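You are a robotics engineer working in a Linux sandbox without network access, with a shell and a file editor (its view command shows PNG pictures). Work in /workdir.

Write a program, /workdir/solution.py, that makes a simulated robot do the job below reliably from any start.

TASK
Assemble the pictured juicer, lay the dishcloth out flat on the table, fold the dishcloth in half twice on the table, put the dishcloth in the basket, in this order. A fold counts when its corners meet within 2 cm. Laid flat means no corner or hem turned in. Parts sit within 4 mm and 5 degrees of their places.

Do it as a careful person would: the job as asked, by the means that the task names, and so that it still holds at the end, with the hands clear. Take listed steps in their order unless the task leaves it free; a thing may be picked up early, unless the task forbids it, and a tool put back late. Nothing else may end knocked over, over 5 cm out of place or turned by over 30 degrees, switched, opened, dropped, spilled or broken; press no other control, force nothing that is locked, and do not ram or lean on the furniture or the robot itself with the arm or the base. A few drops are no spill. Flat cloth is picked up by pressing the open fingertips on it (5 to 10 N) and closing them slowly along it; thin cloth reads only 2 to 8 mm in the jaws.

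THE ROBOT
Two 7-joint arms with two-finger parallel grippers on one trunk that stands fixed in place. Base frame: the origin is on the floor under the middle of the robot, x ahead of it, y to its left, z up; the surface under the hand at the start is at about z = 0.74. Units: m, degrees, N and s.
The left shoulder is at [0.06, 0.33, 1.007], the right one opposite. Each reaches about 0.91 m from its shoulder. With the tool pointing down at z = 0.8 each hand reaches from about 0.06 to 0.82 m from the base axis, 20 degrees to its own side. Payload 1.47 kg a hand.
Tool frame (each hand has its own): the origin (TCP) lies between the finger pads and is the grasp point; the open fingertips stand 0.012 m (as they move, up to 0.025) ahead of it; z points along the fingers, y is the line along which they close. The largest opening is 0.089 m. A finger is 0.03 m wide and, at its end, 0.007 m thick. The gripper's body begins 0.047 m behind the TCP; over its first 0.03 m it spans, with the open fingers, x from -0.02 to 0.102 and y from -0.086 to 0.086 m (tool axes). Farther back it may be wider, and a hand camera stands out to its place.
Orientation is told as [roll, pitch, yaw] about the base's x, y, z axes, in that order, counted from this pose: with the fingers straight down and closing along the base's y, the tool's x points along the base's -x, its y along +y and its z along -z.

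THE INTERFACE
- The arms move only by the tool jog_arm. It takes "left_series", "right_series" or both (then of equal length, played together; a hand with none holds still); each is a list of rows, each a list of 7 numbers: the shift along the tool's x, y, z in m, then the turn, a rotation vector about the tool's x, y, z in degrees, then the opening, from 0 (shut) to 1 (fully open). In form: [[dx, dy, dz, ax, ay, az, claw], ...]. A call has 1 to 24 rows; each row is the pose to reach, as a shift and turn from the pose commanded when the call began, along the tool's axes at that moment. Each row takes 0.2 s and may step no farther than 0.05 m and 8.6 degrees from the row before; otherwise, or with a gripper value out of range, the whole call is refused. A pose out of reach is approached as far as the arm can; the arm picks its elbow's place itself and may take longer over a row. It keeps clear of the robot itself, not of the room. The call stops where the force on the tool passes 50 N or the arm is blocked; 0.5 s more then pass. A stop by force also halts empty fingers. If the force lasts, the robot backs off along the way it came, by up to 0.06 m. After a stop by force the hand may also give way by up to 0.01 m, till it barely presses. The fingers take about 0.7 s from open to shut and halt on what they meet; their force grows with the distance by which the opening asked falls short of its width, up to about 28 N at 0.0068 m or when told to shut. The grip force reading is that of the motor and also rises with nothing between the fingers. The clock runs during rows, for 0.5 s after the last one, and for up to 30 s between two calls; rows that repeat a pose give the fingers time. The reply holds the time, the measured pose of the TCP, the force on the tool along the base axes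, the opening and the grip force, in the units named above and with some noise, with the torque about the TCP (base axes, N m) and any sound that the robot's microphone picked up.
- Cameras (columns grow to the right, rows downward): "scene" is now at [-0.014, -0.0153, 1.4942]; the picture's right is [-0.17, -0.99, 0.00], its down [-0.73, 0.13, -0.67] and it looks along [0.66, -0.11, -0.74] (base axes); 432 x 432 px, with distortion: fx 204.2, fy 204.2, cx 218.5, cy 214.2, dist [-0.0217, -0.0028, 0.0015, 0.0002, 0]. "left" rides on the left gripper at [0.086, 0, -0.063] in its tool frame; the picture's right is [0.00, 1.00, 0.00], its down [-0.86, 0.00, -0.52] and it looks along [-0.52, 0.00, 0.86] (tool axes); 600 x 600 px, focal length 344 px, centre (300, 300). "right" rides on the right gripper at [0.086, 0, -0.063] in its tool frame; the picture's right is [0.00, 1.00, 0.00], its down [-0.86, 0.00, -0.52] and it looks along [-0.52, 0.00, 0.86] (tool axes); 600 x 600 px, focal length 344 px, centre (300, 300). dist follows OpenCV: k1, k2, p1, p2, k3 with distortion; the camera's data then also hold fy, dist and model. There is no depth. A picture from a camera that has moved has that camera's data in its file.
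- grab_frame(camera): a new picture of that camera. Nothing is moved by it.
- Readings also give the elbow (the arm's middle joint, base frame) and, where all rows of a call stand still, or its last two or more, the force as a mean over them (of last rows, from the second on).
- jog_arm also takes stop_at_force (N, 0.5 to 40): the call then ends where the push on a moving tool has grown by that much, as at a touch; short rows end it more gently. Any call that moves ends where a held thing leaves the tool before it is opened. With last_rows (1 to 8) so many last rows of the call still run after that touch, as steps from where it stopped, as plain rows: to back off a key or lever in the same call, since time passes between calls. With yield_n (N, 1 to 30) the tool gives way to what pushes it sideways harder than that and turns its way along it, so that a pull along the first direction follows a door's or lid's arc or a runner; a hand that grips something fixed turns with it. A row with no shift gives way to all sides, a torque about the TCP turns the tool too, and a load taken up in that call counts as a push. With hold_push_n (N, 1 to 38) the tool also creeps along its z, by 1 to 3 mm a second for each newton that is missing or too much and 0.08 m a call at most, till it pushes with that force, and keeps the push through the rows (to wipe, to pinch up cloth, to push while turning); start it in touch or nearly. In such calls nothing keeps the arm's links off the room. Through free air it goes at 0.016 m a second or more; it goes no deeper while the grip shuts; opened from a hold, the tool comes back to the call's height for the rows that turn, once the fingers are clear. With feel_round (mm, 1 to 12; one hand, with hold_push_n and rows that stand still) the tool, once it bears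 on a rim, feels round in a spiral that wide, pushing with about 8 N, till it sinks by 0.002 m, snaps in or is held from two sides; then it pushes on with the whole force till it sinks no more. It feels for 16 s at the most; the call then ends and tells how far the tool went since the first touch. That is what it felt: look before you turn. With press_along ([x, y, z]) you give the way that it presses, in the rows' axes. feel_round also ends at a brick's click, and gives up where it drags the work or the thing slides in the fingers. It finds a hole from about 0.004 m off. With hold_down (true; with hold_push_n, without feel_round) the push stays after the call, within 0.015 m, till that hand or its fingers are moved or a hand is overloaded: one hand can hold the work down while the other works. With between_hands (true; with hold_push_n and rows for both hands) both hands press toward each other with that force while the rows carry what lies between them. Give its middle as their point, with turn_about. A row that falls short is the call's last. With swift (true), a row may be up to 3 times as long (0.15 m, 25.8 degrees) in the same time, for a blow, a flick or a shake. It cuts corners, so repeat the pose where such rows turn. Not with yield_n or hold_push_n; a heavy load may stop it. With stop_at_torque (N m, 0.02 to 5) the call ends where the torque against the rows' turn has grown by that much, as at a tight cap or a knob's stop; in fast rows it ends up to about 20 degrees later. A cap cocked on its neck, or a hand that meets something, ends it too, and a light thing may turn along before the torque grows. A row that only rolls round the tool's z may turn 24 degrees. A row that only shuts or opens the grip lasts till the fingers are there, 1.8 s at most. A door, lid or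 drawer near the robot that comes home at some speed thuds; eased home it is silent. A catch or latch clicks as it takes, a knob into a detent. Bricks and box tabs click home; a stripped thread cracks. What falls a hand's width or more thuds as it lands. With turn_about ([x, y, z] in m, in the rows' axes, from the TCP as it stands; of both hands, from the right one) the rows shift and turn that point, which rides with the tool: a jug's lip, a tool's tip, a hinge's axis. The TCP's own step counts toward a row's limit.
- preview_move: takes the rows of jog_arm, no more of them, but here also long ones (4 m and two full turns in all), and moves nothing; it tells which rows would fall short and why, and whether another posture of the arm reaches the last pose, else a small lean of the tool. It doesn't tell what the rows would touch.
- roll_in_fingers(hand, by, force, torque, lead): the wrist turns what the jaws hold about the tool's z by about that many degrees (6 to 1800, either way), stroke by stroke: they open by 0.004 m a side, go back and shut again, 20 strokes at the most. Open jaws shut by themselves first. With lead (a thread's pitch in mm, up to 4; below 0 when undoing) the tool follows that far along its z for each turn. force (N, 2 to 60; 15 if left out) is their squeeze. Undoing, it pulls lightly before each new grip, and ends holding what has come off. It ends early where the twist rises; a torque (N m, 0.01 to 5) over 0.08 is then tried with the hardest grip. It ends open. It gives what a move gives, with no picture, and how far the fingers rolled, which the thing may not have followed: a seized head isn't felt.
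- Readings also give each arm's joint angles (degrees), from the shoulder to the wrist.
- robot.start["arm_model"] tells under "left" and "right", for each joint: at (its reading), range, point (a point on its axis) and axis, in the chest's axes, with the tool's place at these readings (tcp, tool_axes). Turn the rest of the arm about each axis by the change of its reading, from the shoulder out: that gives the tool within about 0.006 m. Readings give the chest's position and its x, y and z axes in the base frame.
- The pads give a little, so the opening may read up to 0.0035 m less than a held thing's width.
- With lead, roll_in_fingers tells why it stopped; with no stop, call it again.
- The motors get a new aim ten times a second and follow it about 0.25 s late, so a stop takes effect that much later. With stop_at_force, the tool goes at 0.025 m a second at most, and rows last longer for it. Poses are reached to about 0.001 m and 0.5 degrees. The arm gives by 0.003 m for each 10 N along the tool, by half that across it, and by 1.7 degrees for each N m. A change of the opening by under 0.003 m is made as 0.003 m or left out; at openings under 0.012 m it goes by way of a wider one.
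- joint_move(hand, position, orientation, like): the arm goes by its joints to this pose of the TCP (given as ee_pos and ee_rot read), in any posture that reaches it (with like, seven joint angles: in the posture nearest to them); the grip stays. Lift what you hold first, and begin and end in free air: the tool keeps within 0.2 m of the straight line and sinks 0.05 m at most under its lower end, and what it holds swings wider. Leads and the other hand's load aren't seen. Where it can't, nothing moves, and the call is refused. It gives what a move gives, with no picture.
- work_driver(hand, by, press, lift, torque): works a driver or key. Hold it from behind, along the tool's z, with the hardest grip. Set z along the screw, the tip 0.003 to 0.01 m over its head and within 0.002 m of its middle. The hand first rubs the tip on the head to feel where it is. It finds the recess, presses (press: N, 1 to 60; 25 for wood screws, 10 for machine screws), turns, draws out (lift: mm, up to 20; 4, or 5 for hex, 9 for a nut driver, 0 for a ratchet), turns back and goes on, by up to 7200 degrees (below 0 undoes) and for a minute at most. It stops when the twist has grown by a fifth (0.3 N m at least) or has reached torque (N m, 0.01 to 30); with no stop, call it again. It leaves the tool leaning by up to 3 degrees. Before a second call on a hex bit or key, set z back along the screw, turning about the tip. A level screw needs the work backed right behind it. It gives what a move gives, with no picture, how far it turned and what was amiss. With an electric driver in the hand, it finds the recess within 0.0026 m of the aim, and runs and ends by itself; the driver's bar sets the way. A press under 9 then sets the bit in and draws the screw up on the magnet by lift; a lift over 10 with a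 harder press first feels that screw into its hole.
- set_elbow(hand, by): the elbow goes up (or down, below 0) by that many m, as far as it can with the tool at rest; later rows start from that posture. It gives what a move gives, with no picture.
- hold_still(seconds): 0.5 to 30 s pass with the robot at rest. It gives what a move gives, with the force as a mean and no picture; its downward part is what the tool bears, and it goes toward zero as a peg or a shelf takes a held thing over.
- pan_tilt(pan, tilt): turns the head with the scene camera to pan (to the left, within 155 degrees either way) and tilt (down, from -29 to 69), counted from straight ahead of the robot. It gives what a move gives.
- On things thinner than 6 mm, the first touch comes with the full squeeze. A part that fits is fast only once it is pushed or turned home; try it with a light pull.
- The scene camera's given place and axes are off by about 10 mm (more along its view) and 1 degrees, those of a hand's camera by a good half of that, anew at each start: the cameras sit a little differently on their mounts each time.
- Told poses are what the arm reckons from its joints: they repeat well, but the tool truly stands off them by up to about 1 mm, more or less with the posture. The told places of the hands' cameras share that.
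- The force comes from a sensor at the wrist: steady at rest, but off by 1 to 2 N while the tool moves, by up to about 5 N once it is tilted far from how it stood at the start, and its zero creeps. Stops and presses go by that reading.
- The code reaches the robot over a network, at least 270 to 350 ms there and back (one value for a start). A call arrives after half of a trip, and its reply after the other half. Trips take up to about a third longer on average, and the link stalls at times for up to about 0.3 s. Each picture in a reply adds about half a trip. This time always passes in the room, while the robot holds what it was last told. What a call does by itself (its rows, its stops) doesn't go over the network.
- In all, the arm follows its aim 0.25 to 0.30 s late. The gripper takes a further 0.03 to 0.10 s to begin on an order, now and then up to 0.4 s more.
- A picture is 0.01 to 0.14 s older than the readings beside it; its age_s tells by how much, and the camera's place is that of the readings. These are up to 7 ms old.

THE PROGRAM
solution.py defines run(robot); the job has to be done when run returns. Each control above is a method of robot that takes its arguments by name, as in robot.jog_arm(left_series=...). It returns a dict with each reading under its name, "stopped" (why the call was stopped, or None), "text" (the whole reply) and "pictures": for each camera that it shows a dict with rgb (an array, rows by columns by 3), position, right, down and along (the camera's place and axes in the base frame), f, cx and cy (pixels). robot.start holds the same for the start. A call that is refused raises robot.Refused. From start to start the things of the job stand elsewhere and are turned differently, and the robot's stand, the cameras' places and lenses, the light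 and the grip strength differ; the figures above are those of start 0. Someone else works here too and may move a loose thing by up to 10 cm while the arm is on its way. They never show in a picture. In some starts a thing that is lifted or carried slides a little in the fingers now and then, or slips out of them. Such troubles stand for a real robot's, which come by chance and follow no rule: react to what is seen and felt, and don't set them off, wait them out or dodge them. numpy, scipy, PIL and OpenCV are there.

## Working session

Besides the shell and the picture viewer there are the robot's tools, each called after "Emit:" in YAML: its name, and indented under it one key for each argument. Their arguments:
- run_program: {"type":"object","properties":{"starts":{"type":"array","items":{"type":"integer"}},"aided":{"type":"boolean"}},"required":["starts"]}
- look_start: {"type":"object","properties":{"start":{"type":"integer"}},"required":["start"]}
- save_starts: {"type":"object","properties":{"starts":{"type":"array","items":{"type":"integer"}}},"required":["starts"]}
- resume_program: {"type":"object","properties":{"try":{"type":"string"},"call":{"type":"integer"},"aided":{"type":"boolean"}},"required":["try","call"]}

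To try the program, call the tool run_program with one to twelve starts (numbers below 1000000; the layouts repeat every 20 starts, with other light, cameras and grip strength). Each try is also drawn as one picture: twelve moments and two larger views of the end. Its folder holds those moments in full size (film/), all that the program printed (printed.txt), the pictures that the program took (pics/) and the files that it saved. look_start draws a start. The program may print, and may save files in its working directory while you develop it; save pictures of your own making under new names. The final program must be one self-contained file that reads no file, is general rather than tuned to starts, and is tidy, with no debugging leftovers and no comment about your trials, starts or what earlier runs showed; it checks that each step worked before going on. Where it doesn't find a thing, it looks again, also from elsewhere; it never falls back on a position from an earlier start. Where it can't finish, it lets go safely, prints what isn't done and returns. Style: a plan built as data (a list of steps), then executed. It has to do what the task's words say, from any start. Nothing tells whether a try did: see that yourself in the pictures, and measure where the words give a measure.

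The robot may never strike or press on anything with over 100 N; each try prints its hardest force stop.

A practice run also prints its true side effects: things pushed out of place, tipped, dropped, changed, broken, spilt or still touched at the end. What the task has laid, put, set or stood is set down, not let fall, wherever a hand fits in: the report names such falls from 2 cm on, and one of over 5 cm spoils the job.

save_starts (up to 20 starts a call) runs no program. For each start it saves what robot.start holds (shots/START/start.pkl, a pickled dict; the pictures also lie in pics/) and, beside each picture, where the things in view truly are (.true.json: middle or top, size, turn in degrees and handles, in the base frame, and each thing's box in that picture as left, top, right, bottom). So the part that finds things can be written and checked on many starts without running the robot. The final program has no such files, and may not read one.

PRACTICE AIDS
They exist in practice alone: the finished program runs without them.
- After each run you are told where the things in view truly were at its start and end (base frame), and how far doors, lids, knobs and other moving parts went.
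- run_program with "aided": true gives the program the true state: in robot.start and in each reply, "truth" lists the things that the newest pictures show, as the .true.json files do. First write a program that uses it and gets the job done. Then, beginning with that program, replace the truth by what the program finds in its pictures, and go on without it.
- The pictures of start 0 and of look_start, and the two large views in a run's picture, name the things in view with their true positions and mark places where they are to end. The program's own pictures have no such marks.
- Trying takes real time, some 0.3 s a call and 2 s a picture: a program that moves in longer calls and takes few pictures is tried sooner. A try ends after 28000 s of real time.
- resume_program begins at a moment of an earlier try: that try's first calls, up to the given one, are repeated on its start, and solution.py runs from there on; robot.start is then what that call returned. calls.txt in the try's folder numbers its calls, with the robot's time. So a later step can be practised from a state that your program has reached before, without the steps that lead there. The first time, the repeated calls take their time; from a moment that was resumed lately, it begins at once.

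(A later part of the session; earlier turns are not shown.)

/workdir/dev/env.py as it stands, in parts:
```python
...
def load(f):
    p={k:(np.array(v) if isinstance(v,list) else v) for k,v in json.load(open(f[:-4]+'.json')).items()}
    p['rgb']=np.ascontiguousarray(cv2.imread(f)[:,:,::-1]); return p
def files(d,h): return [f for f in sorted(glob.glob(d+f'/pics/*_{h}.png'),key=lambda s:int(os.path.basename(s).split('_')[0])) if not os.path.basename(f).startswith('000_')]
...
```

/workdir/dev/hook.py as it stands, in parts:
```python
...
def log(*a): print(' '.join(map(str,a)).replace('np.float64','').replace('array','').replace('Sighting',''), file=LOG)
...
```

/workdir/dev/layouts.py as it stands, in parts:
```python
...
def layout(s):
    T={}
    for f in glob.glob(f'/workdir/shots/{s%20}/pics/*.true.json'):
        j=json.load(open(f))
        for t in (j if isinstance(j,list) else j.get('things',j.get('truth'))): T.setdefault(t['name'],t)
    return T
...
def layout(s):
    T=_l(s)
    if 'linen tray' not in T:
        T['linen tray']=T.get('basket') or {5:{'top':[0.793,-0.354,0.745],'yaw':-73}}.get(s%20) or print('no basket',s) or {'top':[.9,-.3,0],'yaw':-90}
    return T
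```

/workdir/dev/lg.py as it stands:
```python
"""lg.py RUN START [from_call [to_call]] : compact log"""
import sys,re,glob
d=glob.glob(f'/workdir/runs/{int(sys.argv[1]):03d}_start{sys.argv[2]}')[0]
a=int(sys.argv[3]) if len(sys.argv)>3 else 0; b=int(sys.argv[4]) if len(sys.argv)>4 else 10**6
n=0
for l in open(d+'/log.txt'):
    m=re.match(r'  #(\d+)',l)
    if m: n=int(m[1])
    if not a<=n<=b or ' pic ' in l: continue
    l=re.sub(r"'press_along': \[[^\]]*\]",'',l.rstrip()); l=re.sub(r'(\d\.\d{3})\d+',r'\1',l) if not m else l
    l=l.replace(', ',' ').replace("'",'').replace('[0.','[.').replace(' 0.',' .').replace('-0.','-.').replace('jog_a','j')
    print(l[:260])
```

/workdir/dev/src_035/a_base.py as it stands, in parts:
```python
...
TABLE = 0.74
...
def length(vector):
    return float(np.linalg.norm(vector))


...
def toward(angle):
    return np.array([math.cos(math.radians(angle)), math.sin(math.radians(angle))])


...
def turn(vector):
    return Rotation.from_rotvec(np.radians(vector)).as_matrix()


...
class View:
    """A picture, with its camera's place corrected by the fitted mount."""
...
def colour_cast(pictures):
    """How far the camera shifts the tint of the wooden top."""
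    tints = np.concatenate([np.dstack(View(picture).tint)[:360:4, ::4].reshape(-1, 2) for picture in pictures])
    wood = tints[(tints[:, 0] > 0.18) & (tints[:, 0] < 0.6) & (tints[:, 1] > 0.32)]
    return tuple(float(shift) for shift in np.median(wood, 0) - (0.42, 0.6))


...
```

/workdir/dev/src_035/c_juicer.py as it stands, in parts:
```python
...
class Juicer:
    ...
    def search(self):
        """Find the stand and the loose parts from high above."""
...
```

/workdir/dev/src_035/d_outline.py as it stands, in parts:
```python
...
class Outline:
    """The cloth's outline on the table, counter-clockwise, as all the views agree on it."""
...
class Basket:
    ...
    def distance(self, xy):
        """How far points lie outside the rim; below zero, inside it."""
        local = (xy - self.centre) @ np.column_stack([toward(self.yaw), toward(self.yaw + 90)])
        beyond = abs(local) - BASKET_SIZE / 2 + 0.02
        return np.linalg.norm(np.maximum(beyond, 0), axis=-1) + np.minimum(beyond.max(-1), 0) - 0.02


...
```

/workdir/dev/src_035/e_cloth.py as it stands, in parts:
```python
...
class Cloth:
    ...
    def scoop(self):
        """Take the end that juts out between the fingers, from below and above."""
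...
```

View /workdir/v/m.png

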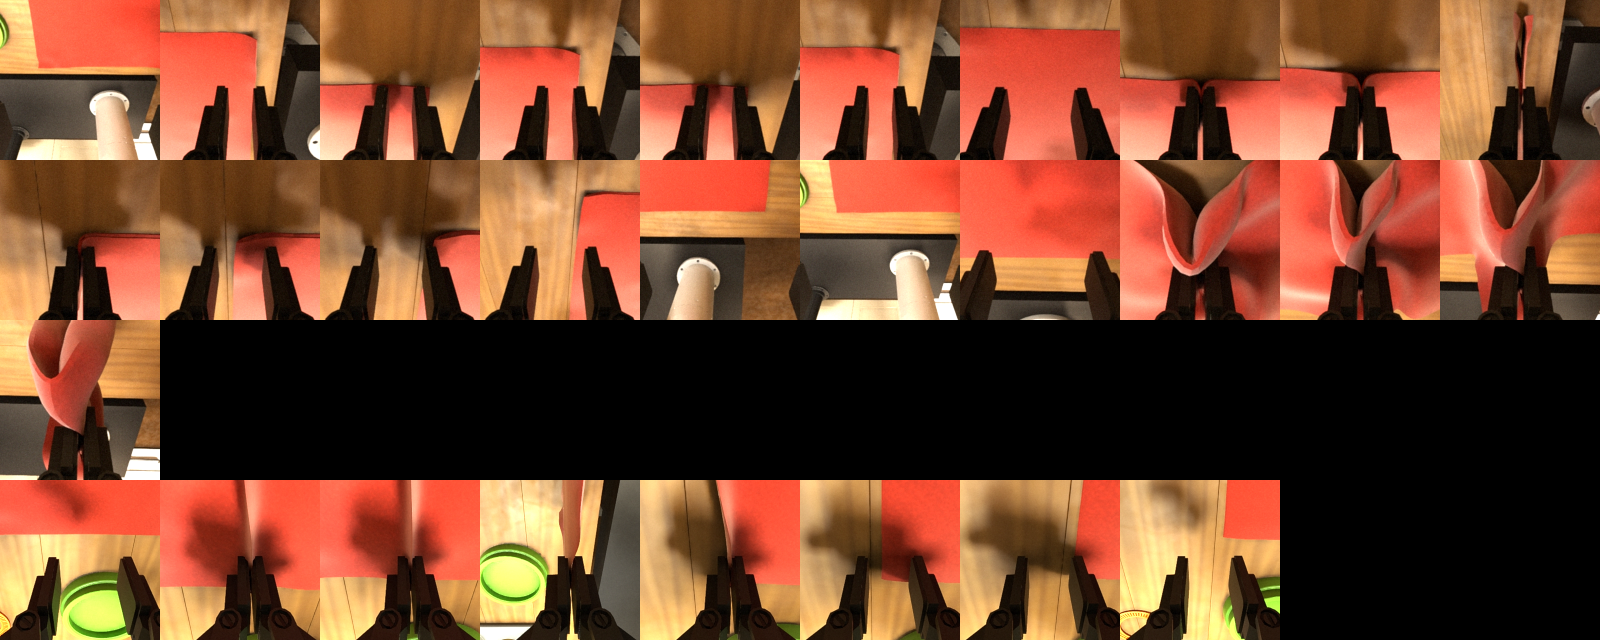

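```bash
cd /workdir
cat dev/layouts.py | head -30; cat dev/env.py; python3 dev/layouts.py | head -24
```

```text
import json,glob,numpy as np,pickle
def layout(s):
    T={}
    for f in glob.glob(f'/workdir/shots/{s%20}/pics/*.true.json'):
        j=json.load(open(f))
        for t in (j if isinstance(j,list) else j.get('things',j.get('truth'))): T.setdefault(t['name'],t)
    return T
_l=layout
def layout(s):
    T=_l(s)
    if 'linen tray' not in T:
        T['linen tray']=T.get('basket') or {5:{'top':[0.793,-0.354,0.745],'yaw':-73}}.get(s%20) or print('no basket',s) or {'top':[.9,-.3,0],'yaw':-90}
    return T
import glob, json, os, pickle, sys, time
for _f in sorted(glob.glob('/workdir/src/*.py')): exec(compile(open(_f).read(),_f,'exec'))
def log(*a): pass
class SPY:
    foot=staticmethod(lambda p:None)
np.set_printoptions(precision=4,suppress=True,linewidth=170)
def load(f):
    p={k:(np.array(v) if isinstance(v,list) else v) for k,v in json.load(open(f[:-4]+'.json')).items()}
    p['rgb']=np.ascontiguousarray(cv2.imread(f)[:,:,::-1]); return p
def files(d,h): return [f for f in sorted(glob.glob(d+f'/pics/*_{h}.png'),key=lambda s:int(os.path.basename(s).split('_')[0])) if not os.path.basename(f).startswith('000_')]
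def camera(d,h,n=5):
    if os.path.exists(d+'/cameras.pkl'):
        c=pickle.load(open(d+'/cameras.pkl','rb'))
        if h in c: return c[h]
    c=f'/workdir/dev/cache/{os.path.basename(d)}_{h}.pkl'
    if not os.path.exists(c):
        pics=[load(f) for f in files(d,h)[:n]]; pickle.dump((fit_mount(pics),colour_cast(pics)),open(c,'wb'))
    return pickle.load(open(c,'rb'))
def views(d,h):
    c=camera(d,h); return [View(load(f),*c) for f in files(d,h)]
def sheet(ims,out='/workdir/v/m.png',cols=4,size=None):
    ims=[np.ascontiguousarray(i if i.ndim==3 else np.dstack([i]*3)).astype(np.uint8) for i in ims]
    if size: ims=[cv2.resize(i,(size,int(size*i.shape[0]/i.shape[1])),interpolation=cv2.INTER_AREA if size<i.shape[1] else cv2.INTER_CUBIC) for i in ims]
    H=max(i.shape[0] for i in ims); W=max(i.shape[1] for i in ims)
    ims=[np.pad(i,((0,H-i.shape[0]),(0,W-i.shape[1]),(0,0))) for i in ims]
    cols=min(cols,len(ims))
    while len(ims)%cols: ims.append(ims[0]*0)
    cv2.imwrite(out,np.vstack([np.hstack(ims[i:i+cols]) for i in range(0,len(ims),cols)])[:,:,::-1])
NAMES={'stand':'juicer stand','cup':'juice cup','strainer':'pip strainer','sieve':'pulp sieve','lime':'lime cone','lemon':'lemon cone','dome':'dust dome','grip':'dome grip'}
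def true_foot(t):
    c=np.array([*t['centre'][:2],t['foot_top_z'][0]])
    if t['name']=='juice cup': c[:2]-=0.018*toward(t['yaw'])
    return c

def truth0(d):
    T={}
    for n,tr,*_ in pickle.load(open(d+'/truth.pkl','rb')):
        for t in tr: T.setdefault(t['name'],t)
    return T
KEY={p:NAMES[p.name.split()[0]] for p in PARTS}
if os.path.exists('/workdir/v/m.png'): os.remove('/workdir/v/m.png')
def draw_outline(O,view,half=0.25,step=0.0012,truth=None,centre=None):
    g=Map(O.centre if centre is None else centre,half,step); im=np.clip(g.of(view,view.rgb,0.742)[::-1,::-1]*1.25,0,255).astype(np.uint8).copy()
    P=lambda p:tuple(int(round(v)) for v in (g.xy.shape[0]-1-(np.array(p[:2])-g.origin)/g.step)[::-1])
    for p,r in zip(O.points,O.raised): cv2.circle(im,P(p),0,(255,255,0) if r<0.004 else (0,0,255),-1)
    for c in O.corners:
        cv2.line(im,P(c.place),P(c.place+.03*c.onward),(0,255,0),1); cv2.line(im,P(c.place),P(c.place+.03*c.backward),(255,255,255),1); cv2.putText(im,'%.2f'%c.quality,P(c.place),0,.5,(0,0,0),2)
    for i,c in enumerate(truth or []): cv2.circle(im,P(c),3,(0,255,255),1)
    return im
```

```bash
cd /workdir; cat > /tmp/lay.py <<'E'
exec(open('/workdir/dev/env.py').read()); exec(open('/workdir/dev/layouts.py').read())
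ims=[]
for s in range(20):
    T=layout(s); t=T['table']; edge=t['top'][0]-0.40; rend=t['top'][1]-0.96
    B=T['linen tray']; Bk=Basket(np.array(B['top'][:2]),B['yaw']); st=T['juicer stand']['centre']
    c=T['dishcloth']
    def rect(c,yaw,L=.397,W=.15):
        u,v=toward(yaw),toward(yaw+90); return np.array([c+a*L/2*u+b*W/2*v for a in np.linspace(-1,1,21) for b in np.linspace(-1,1,9)])
    fin=Bk.distance(rect(np.array([edge-.04+.1985,-.52]),0)).min()
    print(s,'edge %.3f end %.3f'%(edge,rend),'basket',np.round(Bk.centre-(edge,0),3),Bk.yaw,'stand',np.round(np.array(st[:2])-(edge,0),3),'clear %.3f'%fin, 'flat %.3f'%Bk.distance(rect(np.array([edge+.022+.147,min(st[1]-.125,-.1)-.2]),90,.397,.295)).min(), T['leaflet']['centre'][:2])
E
python3 /tmp/lay.py
```

```text
0 edge 0.185 end -0.795 basket [ 0.586 -0.402] -116.0 stand [ 0.198 -0.042] clear 0.082 flat 0.122 [0.715, 0.02]
no basket 1
1 edge 0.335 end -0.645 basket [ 0.565 -0.3  ] -90 stand [0.123 0.15 ] clear 0.105 flat 0.142 [0.855, 0.208]
2 edge 0.285 end -0.695 basket [ 0.457 -0.302] -81.0 stand [0.145 0.047] clear 0.017 flat 0.017 [0.81, 0.099]Traceback (most recent call last):
  File "/tmp/lay.py", line 10, in <module>
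    print(s,'edge %.3f end %.3f'%(edge,rend),'basket',np.round(Bk.centre-(edge,0),3),Bk.yaw,'stand',np.round(np.array(st[:2])-(edge,0),3),'clear %.3f'%fin, 'flat %.3f'%Bk.distance(rect(np.array([edge+.022+.147,min(st[1]-.125,-.1)-.2]),90,.397,.295)).min(), T['leaflet']['centre'][:2])
                                                                                                                                                                                                                                                                 ~^^^^^^^^^^^
KeyError: 'leaflet'
```

```bash
cd /workdir; sed -i "s/, T\['leaflet'\]\['centre'\]\[:2\])/)/" /tmp/lay.py; python3 /tmp/lay.py
```

```text
0 edge 0.185 end -0.795 basket [ 0.586 -0.402] -116.0 stand [ 0.198 -0.042] clear 0.082 flat 0.122
no basket 1
1 edge 0.335 end -0.645 basket [ 0.565 -0.3  ] -90 stand [0.123 0.15 ] clear 0.105 flat 0.142
2 edge 0.285 end -0.695 basket [ 0.457 -0.302] -81.0 stand [0.145 0.047] clear 0.017 flat 0.017
3 edge 0.285 end -0.745 basket [ 0.515 -0.346] -98.0 stand [0.146 0.   ] clear 0.036 flat 0.077
4 edge 0.235 end -0.645 basket [ 0.53  -0.295] -77.0 stand [0.174 0.132] clear 0.095 flat 0.084
5 edge 0.185 end -0.745 basket [ 0.608 -0.354] -73.0 stand [0.144 0.007] clear 0.160 flat 0.156
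6 edge 0.285 end -0.795 basket [ 0.565 -0.393] -72.0 stand [ 0.157 -0.045] clear 0.107 flat 0.111
7 edge 0.185 end -0.795 basket [ 0.513 -0.414] -78.0 stand [ 0.124 -0.029] clear 0.052 flat 0.068
8 edge 0.185 end -0.695 basket [ 0.471 -0.336] -109.0 stand [0.201 0.048] clear 0.008 flat 0.016
9 edge 0.185 end -0.595 basket [ 0.51  -0.234] -62.0 stand [0.11  0.149] clear 0.127 flat 0.044
10 edge 0.185 end -0.645 basket [ 0.583 -0.276] -102.0 stand [0.132 0.143] clear 0.121 flat 0.138
11 edge 0.185 end -0.795 basket [ 0.521 -0.408] -86.0 stand [ 0.123 -0.037] clear 0.059 flat 0.090
12 edge 0.235 end -0.795 basket [ 0.584 -0.398] -94.0 stand [ 0.102 -0.003] clear 0.112 flat 0.153
13 edge 0.235 end -0.595 basket [ 0.542 -0.225] -116.0 stand [0.103 0.189] clear 0.147 flat 0.078
14 edge 0.285 end -0.795 basket [ 0.584 -0.412] -61.0 stand [ 0.122 -0.016] clear 0.108 flat 0.117
15 edge 0.285 end -0.645 basket [ 0.597 -0.25 ] -74.0 stand [0.16  0.125] clear 0.178 flat 0.146
16 edge 0.335 end -0.645 basket [ 0.503 -0.242] -81.0 stand [0.156 0.149] clear 0.091 flat 0.063
17 edge 0.235 end -0.645 basket [ 0.576 -0.249] -94.0 stand [0.149 0.125] clear 0.134 flat 0.145
18 edge 0.185 end -0.745 basket [ 0.604 -0.352] -82.0 stand [0.159 0.033] clear 0.151 flat 0.166
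19 edge 0.235 end -0.695 basket [ 0.448 -0.265] -93.0 stand [0.178 0.077] clear 0.053 flat 0.019
```

```bash
cd /workdir; grep -n "SURVEY" -A6 src/c_juicer.py | head -60; grep -n "def true_up" -A28 src/c_juicer.py; grep -n "def hand_points" -A14 src/*.py; grep -n "def level" -A6 src/c_juicer.py; cat dev/cs.py dev/sheet.py
```

```text
27:PART_SURVEY = (((0.45, 0.3), 0.46, 40, 31), ((0.48, 0.25), 0.42, 90, 10), ((0.45, 0.35), 0.42, 180, 0),
28-               ((0.5, 0.1), 0.46, 180, -20), ((0.45, 0.15), 0.42, 260, 10))
29:CLOTH_SURVEY = (((0.45, -0.3), 0.42, 180, 0), ((0.6, -0.15), 0.47, 180, -25), ((0.5, -0.1), 0.42, 100, 10),
30-                ((0.5, -0.15), 0.42, 260, 10), ((0.55, -0.1), 0.48, 320, 31))
31-
32-
33-def survey(body, hand, stations):
34-    return body.survey(hand, [viewpoint((*xy, TABLE), *rest) for xy, *rest in stations])
35-
--
62:        self.views, taken = survey(self.body, "left", PART_SURVEY), []
63-        for part in PARTS:
64-            if part is STAND or part not in self.stack:
65-                seen = scan_rings(part, self.views, np.array([0.5, 0.22, TRAY]), (0.3, 0.44), 0.002, taken)
66-                log("search", part.name, seen, SPY.foot(part))
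67-                if seen.score > 0.5 or part not in self.seen:
68-                    taken.append((seen.foot, part.radius))
95:    def true_up(self):
96-        """Shift the left camera's mount so that the stand is seen in one place from all sides."""
97-        terms, feet = [], []
98-        for roll in (100, -100, 0):
99-            view = self.from_above(STAND, (roll, roll / 2, 0))
100-            seen = fit_rings(STAND, [view], scan_rings(STAND, [view], self.seen[STAND].foot, 0.008))
101-            terms.append(np.c_[np.eye(2), -view.axes[:2, :2]])
102-            feet.append(seen.foot[:2] - self.seen[STAND].foot[:2])
103-        terms, feet = np.vstack([*terms, np.diag([0, 0, 0.2, 0.2])]), np.r_[np.ravel(feet), np.zeros(4)]
104-        answer = np.linalg.lstsq(terms, feet)[0]
105-        log("true_up", answer, terms @ answer - feet)
106-        if abs(terms @ answer - feet).max() < 0.001:
107-            self.body.cameras["left"][0][:2] += answer[2:]
108-
109-    def locate(self, part):
110-        """Measure a part from above; look farther afield if it has gone."""
111-        for _ in range(4):
112-            view, foot = self.from_above(part), self.seen[part].foot
113-            near = scan_rings(part, [view], foot, 0.008)
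114-            log("locate", part.name, near, SPY.foot(part))
115-            if near.score > 0.58:
116-                self.note(part, fit_rings(part, [view], near))
117-                return view
118-            taken = [(seen.foot, other.radius) for other, seen in self.seen.items()
119-                     if other is not part and not (part in self.stack and other in self.stack)]
120-            far = scan_rings(part, [view], foot, 0.14, 0.002, taken)
121-            log("  far", far)
122-            if far.score < 0.55:
123-                self.search()
src/c_juicer.py:37:def hand_points(tool, opening):
src/c_juicer.py-38-    """Points on the outside of the fingers and under the gripper's body."""
src/c_juicer.py-39-    body = itertools.product(np.linspace(-0.02, 0.102, 7), np.linspace(-0.05, 0.05, 5), [-0.047])
src/c_juicer.py-40-    return np.vstack([*finger_points(opening), *body]) @ axes_of(tool).T + tool[:3]
src/c_juicer.py-41-
src/c_juicer.py-42-
src/c_juicer.py-43-def carried(tool, start, end, twist=0.0):
src/c_juicer.py-44-    """The tool pose that takes a held part from one sighting to another, twisted on its axis."""
src/c_juicer.py-45-    change = end.axes @ turn(twist * UP) @ start.axes.T
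src/c_juicer.py-46-    return pose_of(end.foot + change @ (tool[:3] - start.foot), change @ axes_of(tool))
src/c_juicer.py-47-
src/c_juicer.py-48-
src/c_juicer.py-49-class Juicer:
src/c_juicer.py-50-    """The parts, where they were last seen, and the left hand's work on them."""
src/c_juicer.py-51-
135:    def level(self):
136-        """The height at which the empty hand clears all parts."""
137-        return self.top(self.seen) + 0.06
138-
139-    def travel(self, goal, opening=None, hanging=0.0):
140-        """Take the left hand to a pose, over all the parts on the way."""
141-        self.body.travel("left", goal, self.level() + hanging, opening)
"""cs.py RUN [pattern]: key lines of all starts"""
import sys,re,glob
pat=sys.argv[2] if len(sys.argv)>2 else r'^(pinched|stretched|over|laid|released|below)|OOR|REFUSED|Trouble|Slip|Error|left the tool'
for d in sorted(glob.glob(f'/workdir/runs/{int(sys.argv[1]):03d}_start*')):
    print('==',d.split('start')[1]); n=0
    for l in open(d+'/log.txt'):
        m=re.match(r'  #(\d+)',l)
        if m: n=m[1]
        if not re.search(pat,l): continue
        l=l.rstrip()
        if m: l=re.sub(r'\[[^\]]*\] F\[[^\]]*\] ','',l)
        if l.startswith(('pinched','below')) and len(sys.argv)<4: l=l.split("('CLOTH")[0]
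        l=re.sub(r'(\d\.\d{4})\d+',r'\1',l)
        l=l.replace(', ',' ').replace("'",'').replace('[0.','[.').replace(' 0.',' .').replace('-0.','-.').replace('jog_a','j').replace(' .741]',']').replace('CLOTH ','')
        print('' if m else f'@{n}',re.sub(' +',' ',l)[:230])
"""sheet.py RUN [starts]: one row of top-down looks per start"""
exec(open('/workdir/dev/env.py').read())
import re
run=int(sys.argv[1]); rows=[]; sel=[a for a in sys.argv[2:] if a.isdigit()]; S=int(next((a[1:] for a in sys.argv[2:] if a[0]=='s'),200)); skip=int(next((a[1:] for a in sys.argv[2:] if a[0]=='k'),0))
for d in sorted(glob.glob(f'/workdir/runs/{run:03d}_start*'),key=lambda d:int(d.split('start')[1])):
    if sel and d.split('start')[1] not in sel: continue
    F=files(d,'right'); cam=camera(d,'right'); k=0; idx=[]
    for l in open(d+'/log.txt'):
        if 'pic right' in l: k+=1; n=re.match(r'  #(\d+)',l)[1]
        if l.startswith('look'): idx.append([k-1,n,l,None])
        if l.startswith('side') and idx: idx[-1][3]=[float(x) for x in re.findall(r'-?\d+\.\d*',l)[1:5]]
    off=len(F)-k; ims=[]
    for i,n,l,side in idx[skip:]:
        V=View(load(F[i-1+off]),*cam)
        P=np.array([[float(x) for x in m] for m in re.findall(r'\((-?[\d.]+), (-?[\d.]+), ([\d.]+)\)',l)]); c=(P[:,:2].min(0)+P[:,:2].max(0))/2
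        g=Map(c,0.235,0.47/(S*2)); im=np.clip(g.of(V,V.rgb,0.742)[::-1,::-1]*1.25,0,255).astype(np.uint8).copy()
        Q=lambda p:tuple(int(round(v)) for v in (g.xy.shape[0]-1-(np.array(p[:2])-g.origin)/g.step)[::-1])
        if side:
            for p in (side[:2],side[2:]): cv2.circle(im,Q(p),8,(0,255,0),2)
        m=re.search(r"'CLOTH', (\[\[.*\]\])",l)
        if m:
            for j,p in enumerate(eval(m[1])): cv2.putText(im,str(j),tuple(np.add(Q(p),(-6,6)).tolist()),0,.7,(0,255,255),2)
        cv2.putText(im,'%s @%s'%(d.split('start')[1],n),(5,24),0,.8,(255,255,255),2); ims.append(cv2.resize(im,(S,S),interpolation=cv2.INTER_AREA))
    rows.append(ims)
W=min(9,max(map(len,rows))); rows=[r[i:i+W] for r in rows for i in range(0,len(r),W)]
cv2.imwrite('/workdir/v/m.png',np.vstack([np.hstack(r+[np.zeros((S,S,3),np.uint8)]*(W-len(r))) for r in rows])[:,:,::-1])
```

```bash
cd /workdir; cat > /tmp/bias.py <<'E'
import re,glob,sys,numpy as np
for d in sorted(glob.glob(f'/workdir/runs/{int(sys.argv[1]):03d}_start*')):
    E=[];B={'left':[],'right':[]}
    for l in open(d+'/log.txt'):
        if l.startswith('look'):
            m=re.search(r"(\[\(.*\)\]), \('CLOTH', (\[\[.*\]\])",l)
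            if not m: continue
            cs=eval(m[1]); T=np.array(eval(m[2]))
            for x,y,q in cs:
                k=np.argmin(np.linalg.norm(T[:,:2]-(x,y),axis=1))
                if q>.6 and T[k,2]<.746 and np.linalg.norm(T[k,:2]-(x,y))<.012: E.append(np.array((x,y))-T[k,:2])
    E=np.array(E)*1000
    print(d[-2:],len(E),np.median(E,0).round(1),E.std(0).round(1))
E
python3 /tmp/bias.py 35; grep -h "REFUSED" runs/035_start*/log.txt | cut -c1-300
```

```text
40 11 [1. 2.] [1.7 3.6]
41 10 [0. 1.] [1.3 3.3]
42 10 [-1.5 -1. ] [1.3 2.8]
43 1 [ 3. -3.] [0. 0.]
44 9 [-2. -2.] [3.8 2.2]
45 5 [1. 2.] [1. 2.]
46 7 [0. 3.] [3.1 2.2]
47 7 [3. 1.] [0.9 1.7]
48 8 [0. 0.] [1.4 2.2]
49 7 [ 3. -1.] [1.4 1.6]
  #176 joint_move REFUSED it found no way there; nothing moved
  #120 joint_move REFUSED it found no way there; nothing moved
```

```bash
cd /workdir; cat > dev/calt.py <<'E'
exec(open('/workdir/dev/env.py').read())
import re
from multiprocessing import Pool
def matches(pictures, nf=1500, ct=0.02):
    views = [View(picture) for picture in pictures]
    sift, features = cv2.SIFT_create(nfeatures=nf, contrastThreshold=ct), []
    for view in views:
        grey = cv2.cvtColor(view.rgb, cv2.COLOR_RGB2GRAY)
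        lit = cv2.erode((cv2.blur(grey, (5, 5)) > 30).astype(np.uint8), np.ones((9, 9), np.uint8))
        keys, marks = sift.detectAndCompute(grey, lit)
        if len(keys) > 10:
            rays = view.rays(np.array([key.pt for key in keys]) - 0.25) @ view.axes
            features.append((view, rays, np.sqrt(marks / marks.sum(1, keepdims=True))))
    pairs = [((a[0].place, b[0].place), (a[0].axes, b[0].axes), (a[1][m.queryIdx], b[1][m.trainIdx]))
             for a, b in itertools.combinations(features, 2)
             for m, second in cv2.BFMatcher().knnMatch(a[2], b[2], k=2) if m.distance < 0.8 * second.distance]
    return [np.array(column) for column in zip(*pairs)]
def solve(M, plane):
    places, axes, rays = M
    def meet(mount):
        origin = places + axes @ mount[:3]
        way = np.einsum("npab,npb->npa", axes @ turn(mount[3:]), rays)
        base, normal = origin[:, 1] - origin[:, 0], np.cross(way[:, 0], way[:, 1])
        size = np.linalg.norm(normal, axis=1) + 1e-9
        depth = (np.cross(base, way[:, 1]) * normal).sum(1) / size ** 2
        return (base * normal).sum(1) / size, origin[:, 0, 2] + depth * way[:, 0, 2], size
    mount, spread = np.zeros(6), np.array([0.005] * 3 + [0.6] * 3)
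    for gate in (0.025, 0.008, 0.003, 0.0015):
        miss, height, size = meet(mount)
        good = (abs(miss) < gate) & (height > TABLE - 0.04) & (height < TABLE + 0.3) & (size > 0.05)
        mount = least_squares(lambda m: np.r_[meet(m)[0][good], 0.0005 * m / spread], mount, loss="soft_l1", f_scale=gate / 4, x_scale=spread).x
    miss, height, size = meet(mount); n=good.sum(); hist=np.histogram((height[good]-TABLE)*1000,bins=[-9,-5,-3,-1,1,3,5,9])[0]
    if plane:
        for gate in (0.008,0.004,0.003):
            miss, height, size = meet(mount)
            good = (abs(miss) < 0.0015) & (height > TABLE - 0.04) & (height < TABLE + 0.3) & (size > 0.05)
            on = good & (abs(height - TABLE) < gate)
            def res(m):
                a, h, s = meet(m); return np.r_[a[good], ((h - TABLE) * s)[on], 0.0005 * m / spread]
            mount = least_squares(res, mount, loss="soft_l1", f_scale=0.0004, x_scale=spread).x
    return mount, n, hist
def looks(d):
    F=files(d,'right'); k=0; idx=[]
    for l in open(d+'/log.txt'):
        if 'pic right' in l: k+=1
        if l.startswith('look') and (m:=re.search(r"'CLOTH', (\[\[.*\]\]), ([\d.]+)",l)): idx.append((k,np.array(eval(m[1])),float(m[2])))
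    off=len(F)-k
    return [(F[i-2+off:i+off],T) for i,T,o in idx]
def one(d):
    pics=[load(f) for f in files(d,'right')[:5]]; cast=colour_cast(pics); out=[d[-2:]]
    L=[([load(f) for f in fs],T) for fs,T in looks(d)[:5]]
    M=matches(pics); M2=matches(pics,3000,0.008)
    for mount,n,hist in (solve(M,0),solve(M,1),solve(M2,0),solve(M2,1)):
        E=[]
        for ps,T in L:
            O=Outline([View(p,mount,cast) for p in ps],T[:,:2].mean(0))
            for c in O.corners:
                k=np.argmin(np.linalg.norm(T[:,:2]-c.place,axis=1))
                if c.quality>.6 and T[k,2]<.746 and length(T[k,:2]-c.place)<.012: E.append(c.place-T[k,:2])
        out+=[n,(np.mean(E,0)*1000).round(1),'|']
    return out+[hist]
if __name__=='__main__':
    for r in Pool(8).map(one,sorted(glob.glob('/workdir/runs/035_start*'))): print(*r)
E
nproc; time python3 dev/calt.py
```

```text
2
40 508 [0.9 2.7] | 508 [0.9 2.7] | 691 [1.  2.7] | 691 [1.  2.6] | [10 17 22 34 38 18 51]
41 129 [0.6 1.9] | 129 [-0.2  2. ] | 692 [0.5 2.1] | 692 [0.4 2.1] | [ 34  40 106 176 104  69  52]
42 165 [-1.9 -0.4] | 165 [-2.5  0.2] | 533 [-1.6 -0.7] | 533 [-2.  -0.2] | [10 20 61 98 84 47 69]
43 288 [ 2.6 -2.5] | 288 [ 2.2 -3.5] | 930 [ 2.6 -2.8] | 930 [ 2.7 -2.8] | [ 40  58 157 265 120  72  37]
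44 161 [-1.1 -2.4] | 161 [-1.5 -1.6] | 585 [-0.9 -2.1] | 585 [-1.  -2.1] | [ 15  41  67 153  62  25  98]
45 653 [1.6 1.5] | 653 [1.5 1.5] | 865 [1.2 1.3] | 865 [0.6 0.5] | [10  7 28 38 33 31 33]
46 450 [0.7 2.5] | 450 [0.7 2.7] | 610 [0.6 2.4] | 610 [0.6 2.5] | [26 16 23 40 30 31 39]
47 343 [2.7 1.4] | 343 [1.5 1.1] | 665 [2.6 1.4] | 665 [1.7 1.3] | [ 11  13  33  76  75  41 100]
48 413 [-0.1  0.5] | 413 [-0.2  0.4] | 483 [-0.5  0.6] | 483 [-0.4  0.5] | [ 3  1  4  7 14 18 24]
49 181 [ 2.2 -1. ] | 181 [1.6 0.4] | 348 [ 2.3 -1.4] | 348 [1.8 0.8] | [ 12  15  12  21  14  70 105]
real	1m39.603s
user	2m43.434s
sys	0m15.748s
```

```bash
cd /workdir; python3 dev/lg.py 35 43 44 80 | cut -c1-300; python3 dev/lg.py 35 40 170 180 | cut -c1-250; python3 dev/lg.py 35 46 115 124 | cut -c1-250
```

```text
  #44 98.7 j 2  r [.5883 -.2984 .773] [2.2 .2 173.0] F[.2 -.1 .0] w0.0021
pinched right .002 (CLOTH [[.602 -.299 .741] [.546 -.416 .741] [.365 -.303 .743] [.379 -.163 .741]] .41 .784)
  #45 101.2 j 4  r [.5881 -.3114 .789] [-29.9 -3.6 173.9] F[.0 .2 .0] w0.0021
  #46 107.0 j 24  l [.3862 -.1857 .9727] [2.1 .0 146.8] F[-.4 .3 -.1] w0.0417
  #47 109.5 j 4  l [.3862 -.1858 .8439] [2.1 .0 146.9] F[-.2 .5 .2] w0.0417
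below left [ .384 -.167] (([ .378 -.162]) (0.91)) (CLOTH [[.596 -.295 .749] [.546 -.416 .741] [.365 -.303 .743] [.378 -.163 .741]] .41 .786)
  #49 112.0 j 5  l [.3801 -.181 .7761] [2.1 .0 149.0] F[-.6 .2 -.2] w0.0417
  #50 117.2 j 21 {hold_push_n: 8} l [.3719 -.1993 .7658] [2.1 .4 149.1] F[1.4 1.06 7.58] w0.0027
  #51 118.4 j 2  l [.3693 -.1979 .7726] [2.0 .0 149.0] F[-.2 .1 .0] w0.0024
pinched left .002 (CLOTH [[.596 -.295 .749] [.546 -.416 .741] [.364 -.303 .743] [.36 -.193 .749]] .4 .786)
  #52 123.3 j 16  l [.3729 -.1829 1.1486] [27.8 11.7 158.7] F[-.58 -1.25 -.93] w0.0024 r [.578 -.3025 1.1486] [-31.7 1.2 155.7] F[-.13 .24 .21] w0.0021
  #53 124.7 hold_ 0 {seconds: .5} l [.3729 -.1828 1.1486] [27.8 11.7 158.7] F[-.49 -1.27 -1.03] w0.0024
hung .231 .093 (CLOTH [[.599 -.279 1.116] [.6 -.309 .781] [.343 -.191 .772] [.363 -.191 1.126]] .14 1.146)
  #54 126.9 j 10 {stop_at_force: 3} l [.3522 -.1736 1.1499] [26.0 11.1 158.6] F[-.7 -1.1 -1.1] w0.0024 r [.5976 -.31 1.1487] [-31.7 1.1 155.7] F[.5 .2 -.3] w0.0003 STOP stopped in row 4 (right hand): force
SLIP the dishcloth has slipped from a hand
  #55 128.8 j 3  r [.5978 -.3113 1.1488] [-31.7 1.2 155.7] F[.15 .21 .23] w0.0417
  #56 132.5 joint 0  r [.3003 -.5502 1.1201] [.0 .2 -180.0] F[.0 -.2 -.3] w0.0417
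  #57 136.2 j 24  l [.4178 -.432 1.1512] [47.8 21.1 -178.2] F[.3 -2.3 -1.5] w0.0024  left hand OOR: row 9 (row 9: the arm is stretched; short by .004 m and .0 degrees)
  #58 137.4 j 17 {hold_push_n: 4} l [.4171 -.4329 1.1499] [47.8 21.0 -178.2] F[-.3 -2.8 -1.5] w0.0024  left hand OOR: row 1 (row 1: the arm is stretched; short by .0 m and .0 degrees)
  #59 139.3 j 5  l [.4186 -.4317 1.1502] [47.8 21.0 -178.2] F[.3 -2.5 -1.3] w0.0024  left hand OOR: row 1 (row 1: the arm is stretched; short by .011 m and .0 degrees)
released (CLOTH [[.464 -.407 .907] [.393 -.358 .741] [.448 -.508 .782] [.415 -.449 1.131]] .14 1.154)
  #60 143.1 joint 0  l [.3006 .5497 1.1202] [.0 .0 -179.8] F[.1 -.4 -.3] w0.0024
  #61 144.8 joint 0  r [.4105 -.3939 1.0996] [.2 15.9 179.9] F[-.5 .2 .5] w0.0417
  #62 146.7 j 3  r [.4109 -.3942 1.0999] [.0 16.0 179.9] F[-.15 .31 .27] w0.0885
  #64 149.7 joint 0  r [.5082 -.2347 1.0708] [-.2 .0 180.0] F[-.1 .1 .4] w0.0885
  #66 151.7 joint 0  l [.3005 .5498 1.1203] [.0 -.1 -179.8] F[-.5 .4 -.5] w0.0024
  #67 154.6 joint 0  r [.4098 -.2996 1.0615] [.2 31.1 -179.7] F[-.2 -.2 .1] w0.0885
  #69 157.4 joint 0  r [.4062 -.1493 1.0593] [.1 56.1 -179.9] F[.2 .2 .3] w0.0885
  #71 160.6 joint 0  r [.503 -.1148 1.0642] [.1 20.9 100.1] F[-.1 .3 .3] w0.0885
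  #73 165.9 joint 0  r [.5031 -.1349 1.0642] [.0 20.9 -100.2] F[-.2 .3 .1] w0.0885
  #75 167.8 j 2  r [.5024 -.1341 1.0884] [.0 20.9 -100.2] F[-.1 -.1 -.1] w0.0885
  #76 169.4 joint 0  r [.4268 .0035 1.0883] [.0 .1 -39.8] F[.6 .5 .6] w0.0885
basket .810 Basket(centre=([ .8   -.349]) yaw=-99)
TROUBLE the dishcloth is not to be seen
  #78 173.5 j 3  r [.4268 .0046 1.088] [.0 .2 -39.8] F[.24 -.03 -.1] w0.0885
  #79 174.7 j 2  r [.4264 .0042 1.1204] [.1 .2 -39.8] F[.0 -.1 .2] w0.0885
  #80 177.4 joint 0  r [.2993 -.5503 1.1203] [.1 -.1 179.5] F[-.1 .1 .2] w0.0885
  #170 426.9 hold_ 0 {seconds: .5} l [.3786 -.0978 1.1562] [-.1 .1 89.6] F[-.13 -2.52 -.09] w0.0024
stretched .375 1.649 (CLOTH [[.38 -.086 1.131] [.381 -.485 1.128] [.383 -.483 .867] [.377 -.09 .873]] .06 1.148)
  #171 430.3 j 13  l [.5842 -.1719 1.0495] [-13.6 12.0 88.5] F[.2 -1.6 -.13] w0.0024 r [.5918 -.5485 1.0477] [.1 .1 90.0] F[-.37 .46 .09] w0.0024
over .344 (CLOTH [[.591 -.165 1.024] [.592 -.56 1.023] [.598 -.558 .762] [.583 -.165 .772]] .07 1.047)
  #172 435.0 j 18  l [.2461 -.1759 .773] [-.2 -.1 89.8] F[-.1 -1.5 -.1] w0.0024 r [.2472 -.5483 .7715] [.1 .1 90.0] F[-.5 .3 .2] w0.0024
laid (CLOTH [[.247 -.164 .748] [.247 -.561 .747] [.507 -.561 .741] [.503 -.167 .741]] .91 .765)
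  #173 439.9 j 20  l [.1729 -.1759 .7733] [-.3 -.1 89.9] F[.2 -.6 .0] w0.0416 r [.1738 -.5486 .7718] [-.2 .1 90.0] F[-.6 .2 .5] w0.0424
  #174 441.5 j 4  l [.1728 -.176 .833] [-.3 -.1 90.0] F[-.3 -.8 .0] w0.0416 r [.174 -.5485 .8318] [.0 .2 89.9] F[-.4 -.2 .3] w0.0424
released (CLOTH [[.209 -.166 .747] [.225 -.551 .759] [.504 -.563 .741] [.503 -.167 .741]] .98 .759)
  #175 444.0 j 8  l [.1717 -.1757 1.1186] [-.2 -.1 89.9] F[.0 -.8 -.3] w0.0416
  #176 joint_move REFUSED it found no way there; nothing moved
  #177 449.2 j 19  l [.3 .5515 1.1206] [.0 .3 179.8] F[.1 -.9 .0] w0.0416
  #178 452.4 j 8  r [.173 -.5483 1.0972] [.0 .1 90.0] F[-.5 .1 .3] w0.0424
  #179 457.1 joint 0  r [.3189 -.4393 1.0997] [-.3 16.3 179.8] F[-.6 -.6 .3] w0.0424
  #180 459.0 j 3  r [.319 -.4393 1.0995] [-.2 16.2 179.8] F[-.64 -.54 .33] w0.0883
  #115 275.7 j 13  l [.6757 -.17 1.0465] [-26.5 20.0 85.3] F[.3 -.22 -.09] w0.0025 r [.6848 -.5502 1.0475] [-5.5 2.0 90.1] F[.02 -.09 .08] w0.0025
over .344 (CLOTH [[.688 -.171 1.021] [.687 -.561 1.023] [.702 -.566 .764] [.705 -.195 .763]] .1 1.04)
  #116 280.9 j 18  l [.3424 -.1777 .7743] [-.2 .1 90.1] F[-.1 -1.2 1.0] w0.0025 r [.344 -.552 .7706] [.1 .1 90.1] F[.0 1.5 .2] w0.0025
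laid (CLOTH [[.343 -.169 .747] [.344 -.562 .746] [.602 -.563 .741] [.592 -.189 .765]] .87 .765)
  #117 286.5 j 20  l [.2684 -.1772 .7728] [-.1 .0 89.9] F[-.1 .1 .1] w0.0418 r [.27 -.552 .7701] [.0 .1 90.0] F[.2 -.5 .3] w0.0425
  #118 288.1 j 4  l [.2685 -.1771 .8324] [-.1 .1 89.8] F[.0 .2 -.3] w0.0418 r [.2692 -.5518 .8306] [.0 .2 90.0] F[.2 .3 .2] w0.0425
released (CLOTH [[.307 -.173 .751] [.312 -.554 .759] [.596 -.566 .741] [.591 -.192 .765]] 1.0 .765)
  #119 290.5 j 8  l [.2691 -.178 1.1192] [-.1 .1 89.9] F[.2 -.1 -.1] w0.0418
  #120 joint_move REFUSED it found no way there; nothing moved
  #121 295.4 j 19  l [.3007 .5519 1.1213] [-.1 .1 179.9] F[.3 -.4 .5] w0.0418
  #122 297.8 j 8  r [.2695 -.5521 1.0964] [.0 .2 90.0] F[-.5 -.4 .1] w0.0425
  #123 303.4 joint 0  r [.4165 -.4402 1.0998] [.0 16.2 -179.9] F[-.2 -.3 -.3] w0.0425
  #124 305.2 j 3  r [.4165 -.4402 1.0996] [.0 16.2 -179.9] F[.0 -.2 -.27] w0.0887
```

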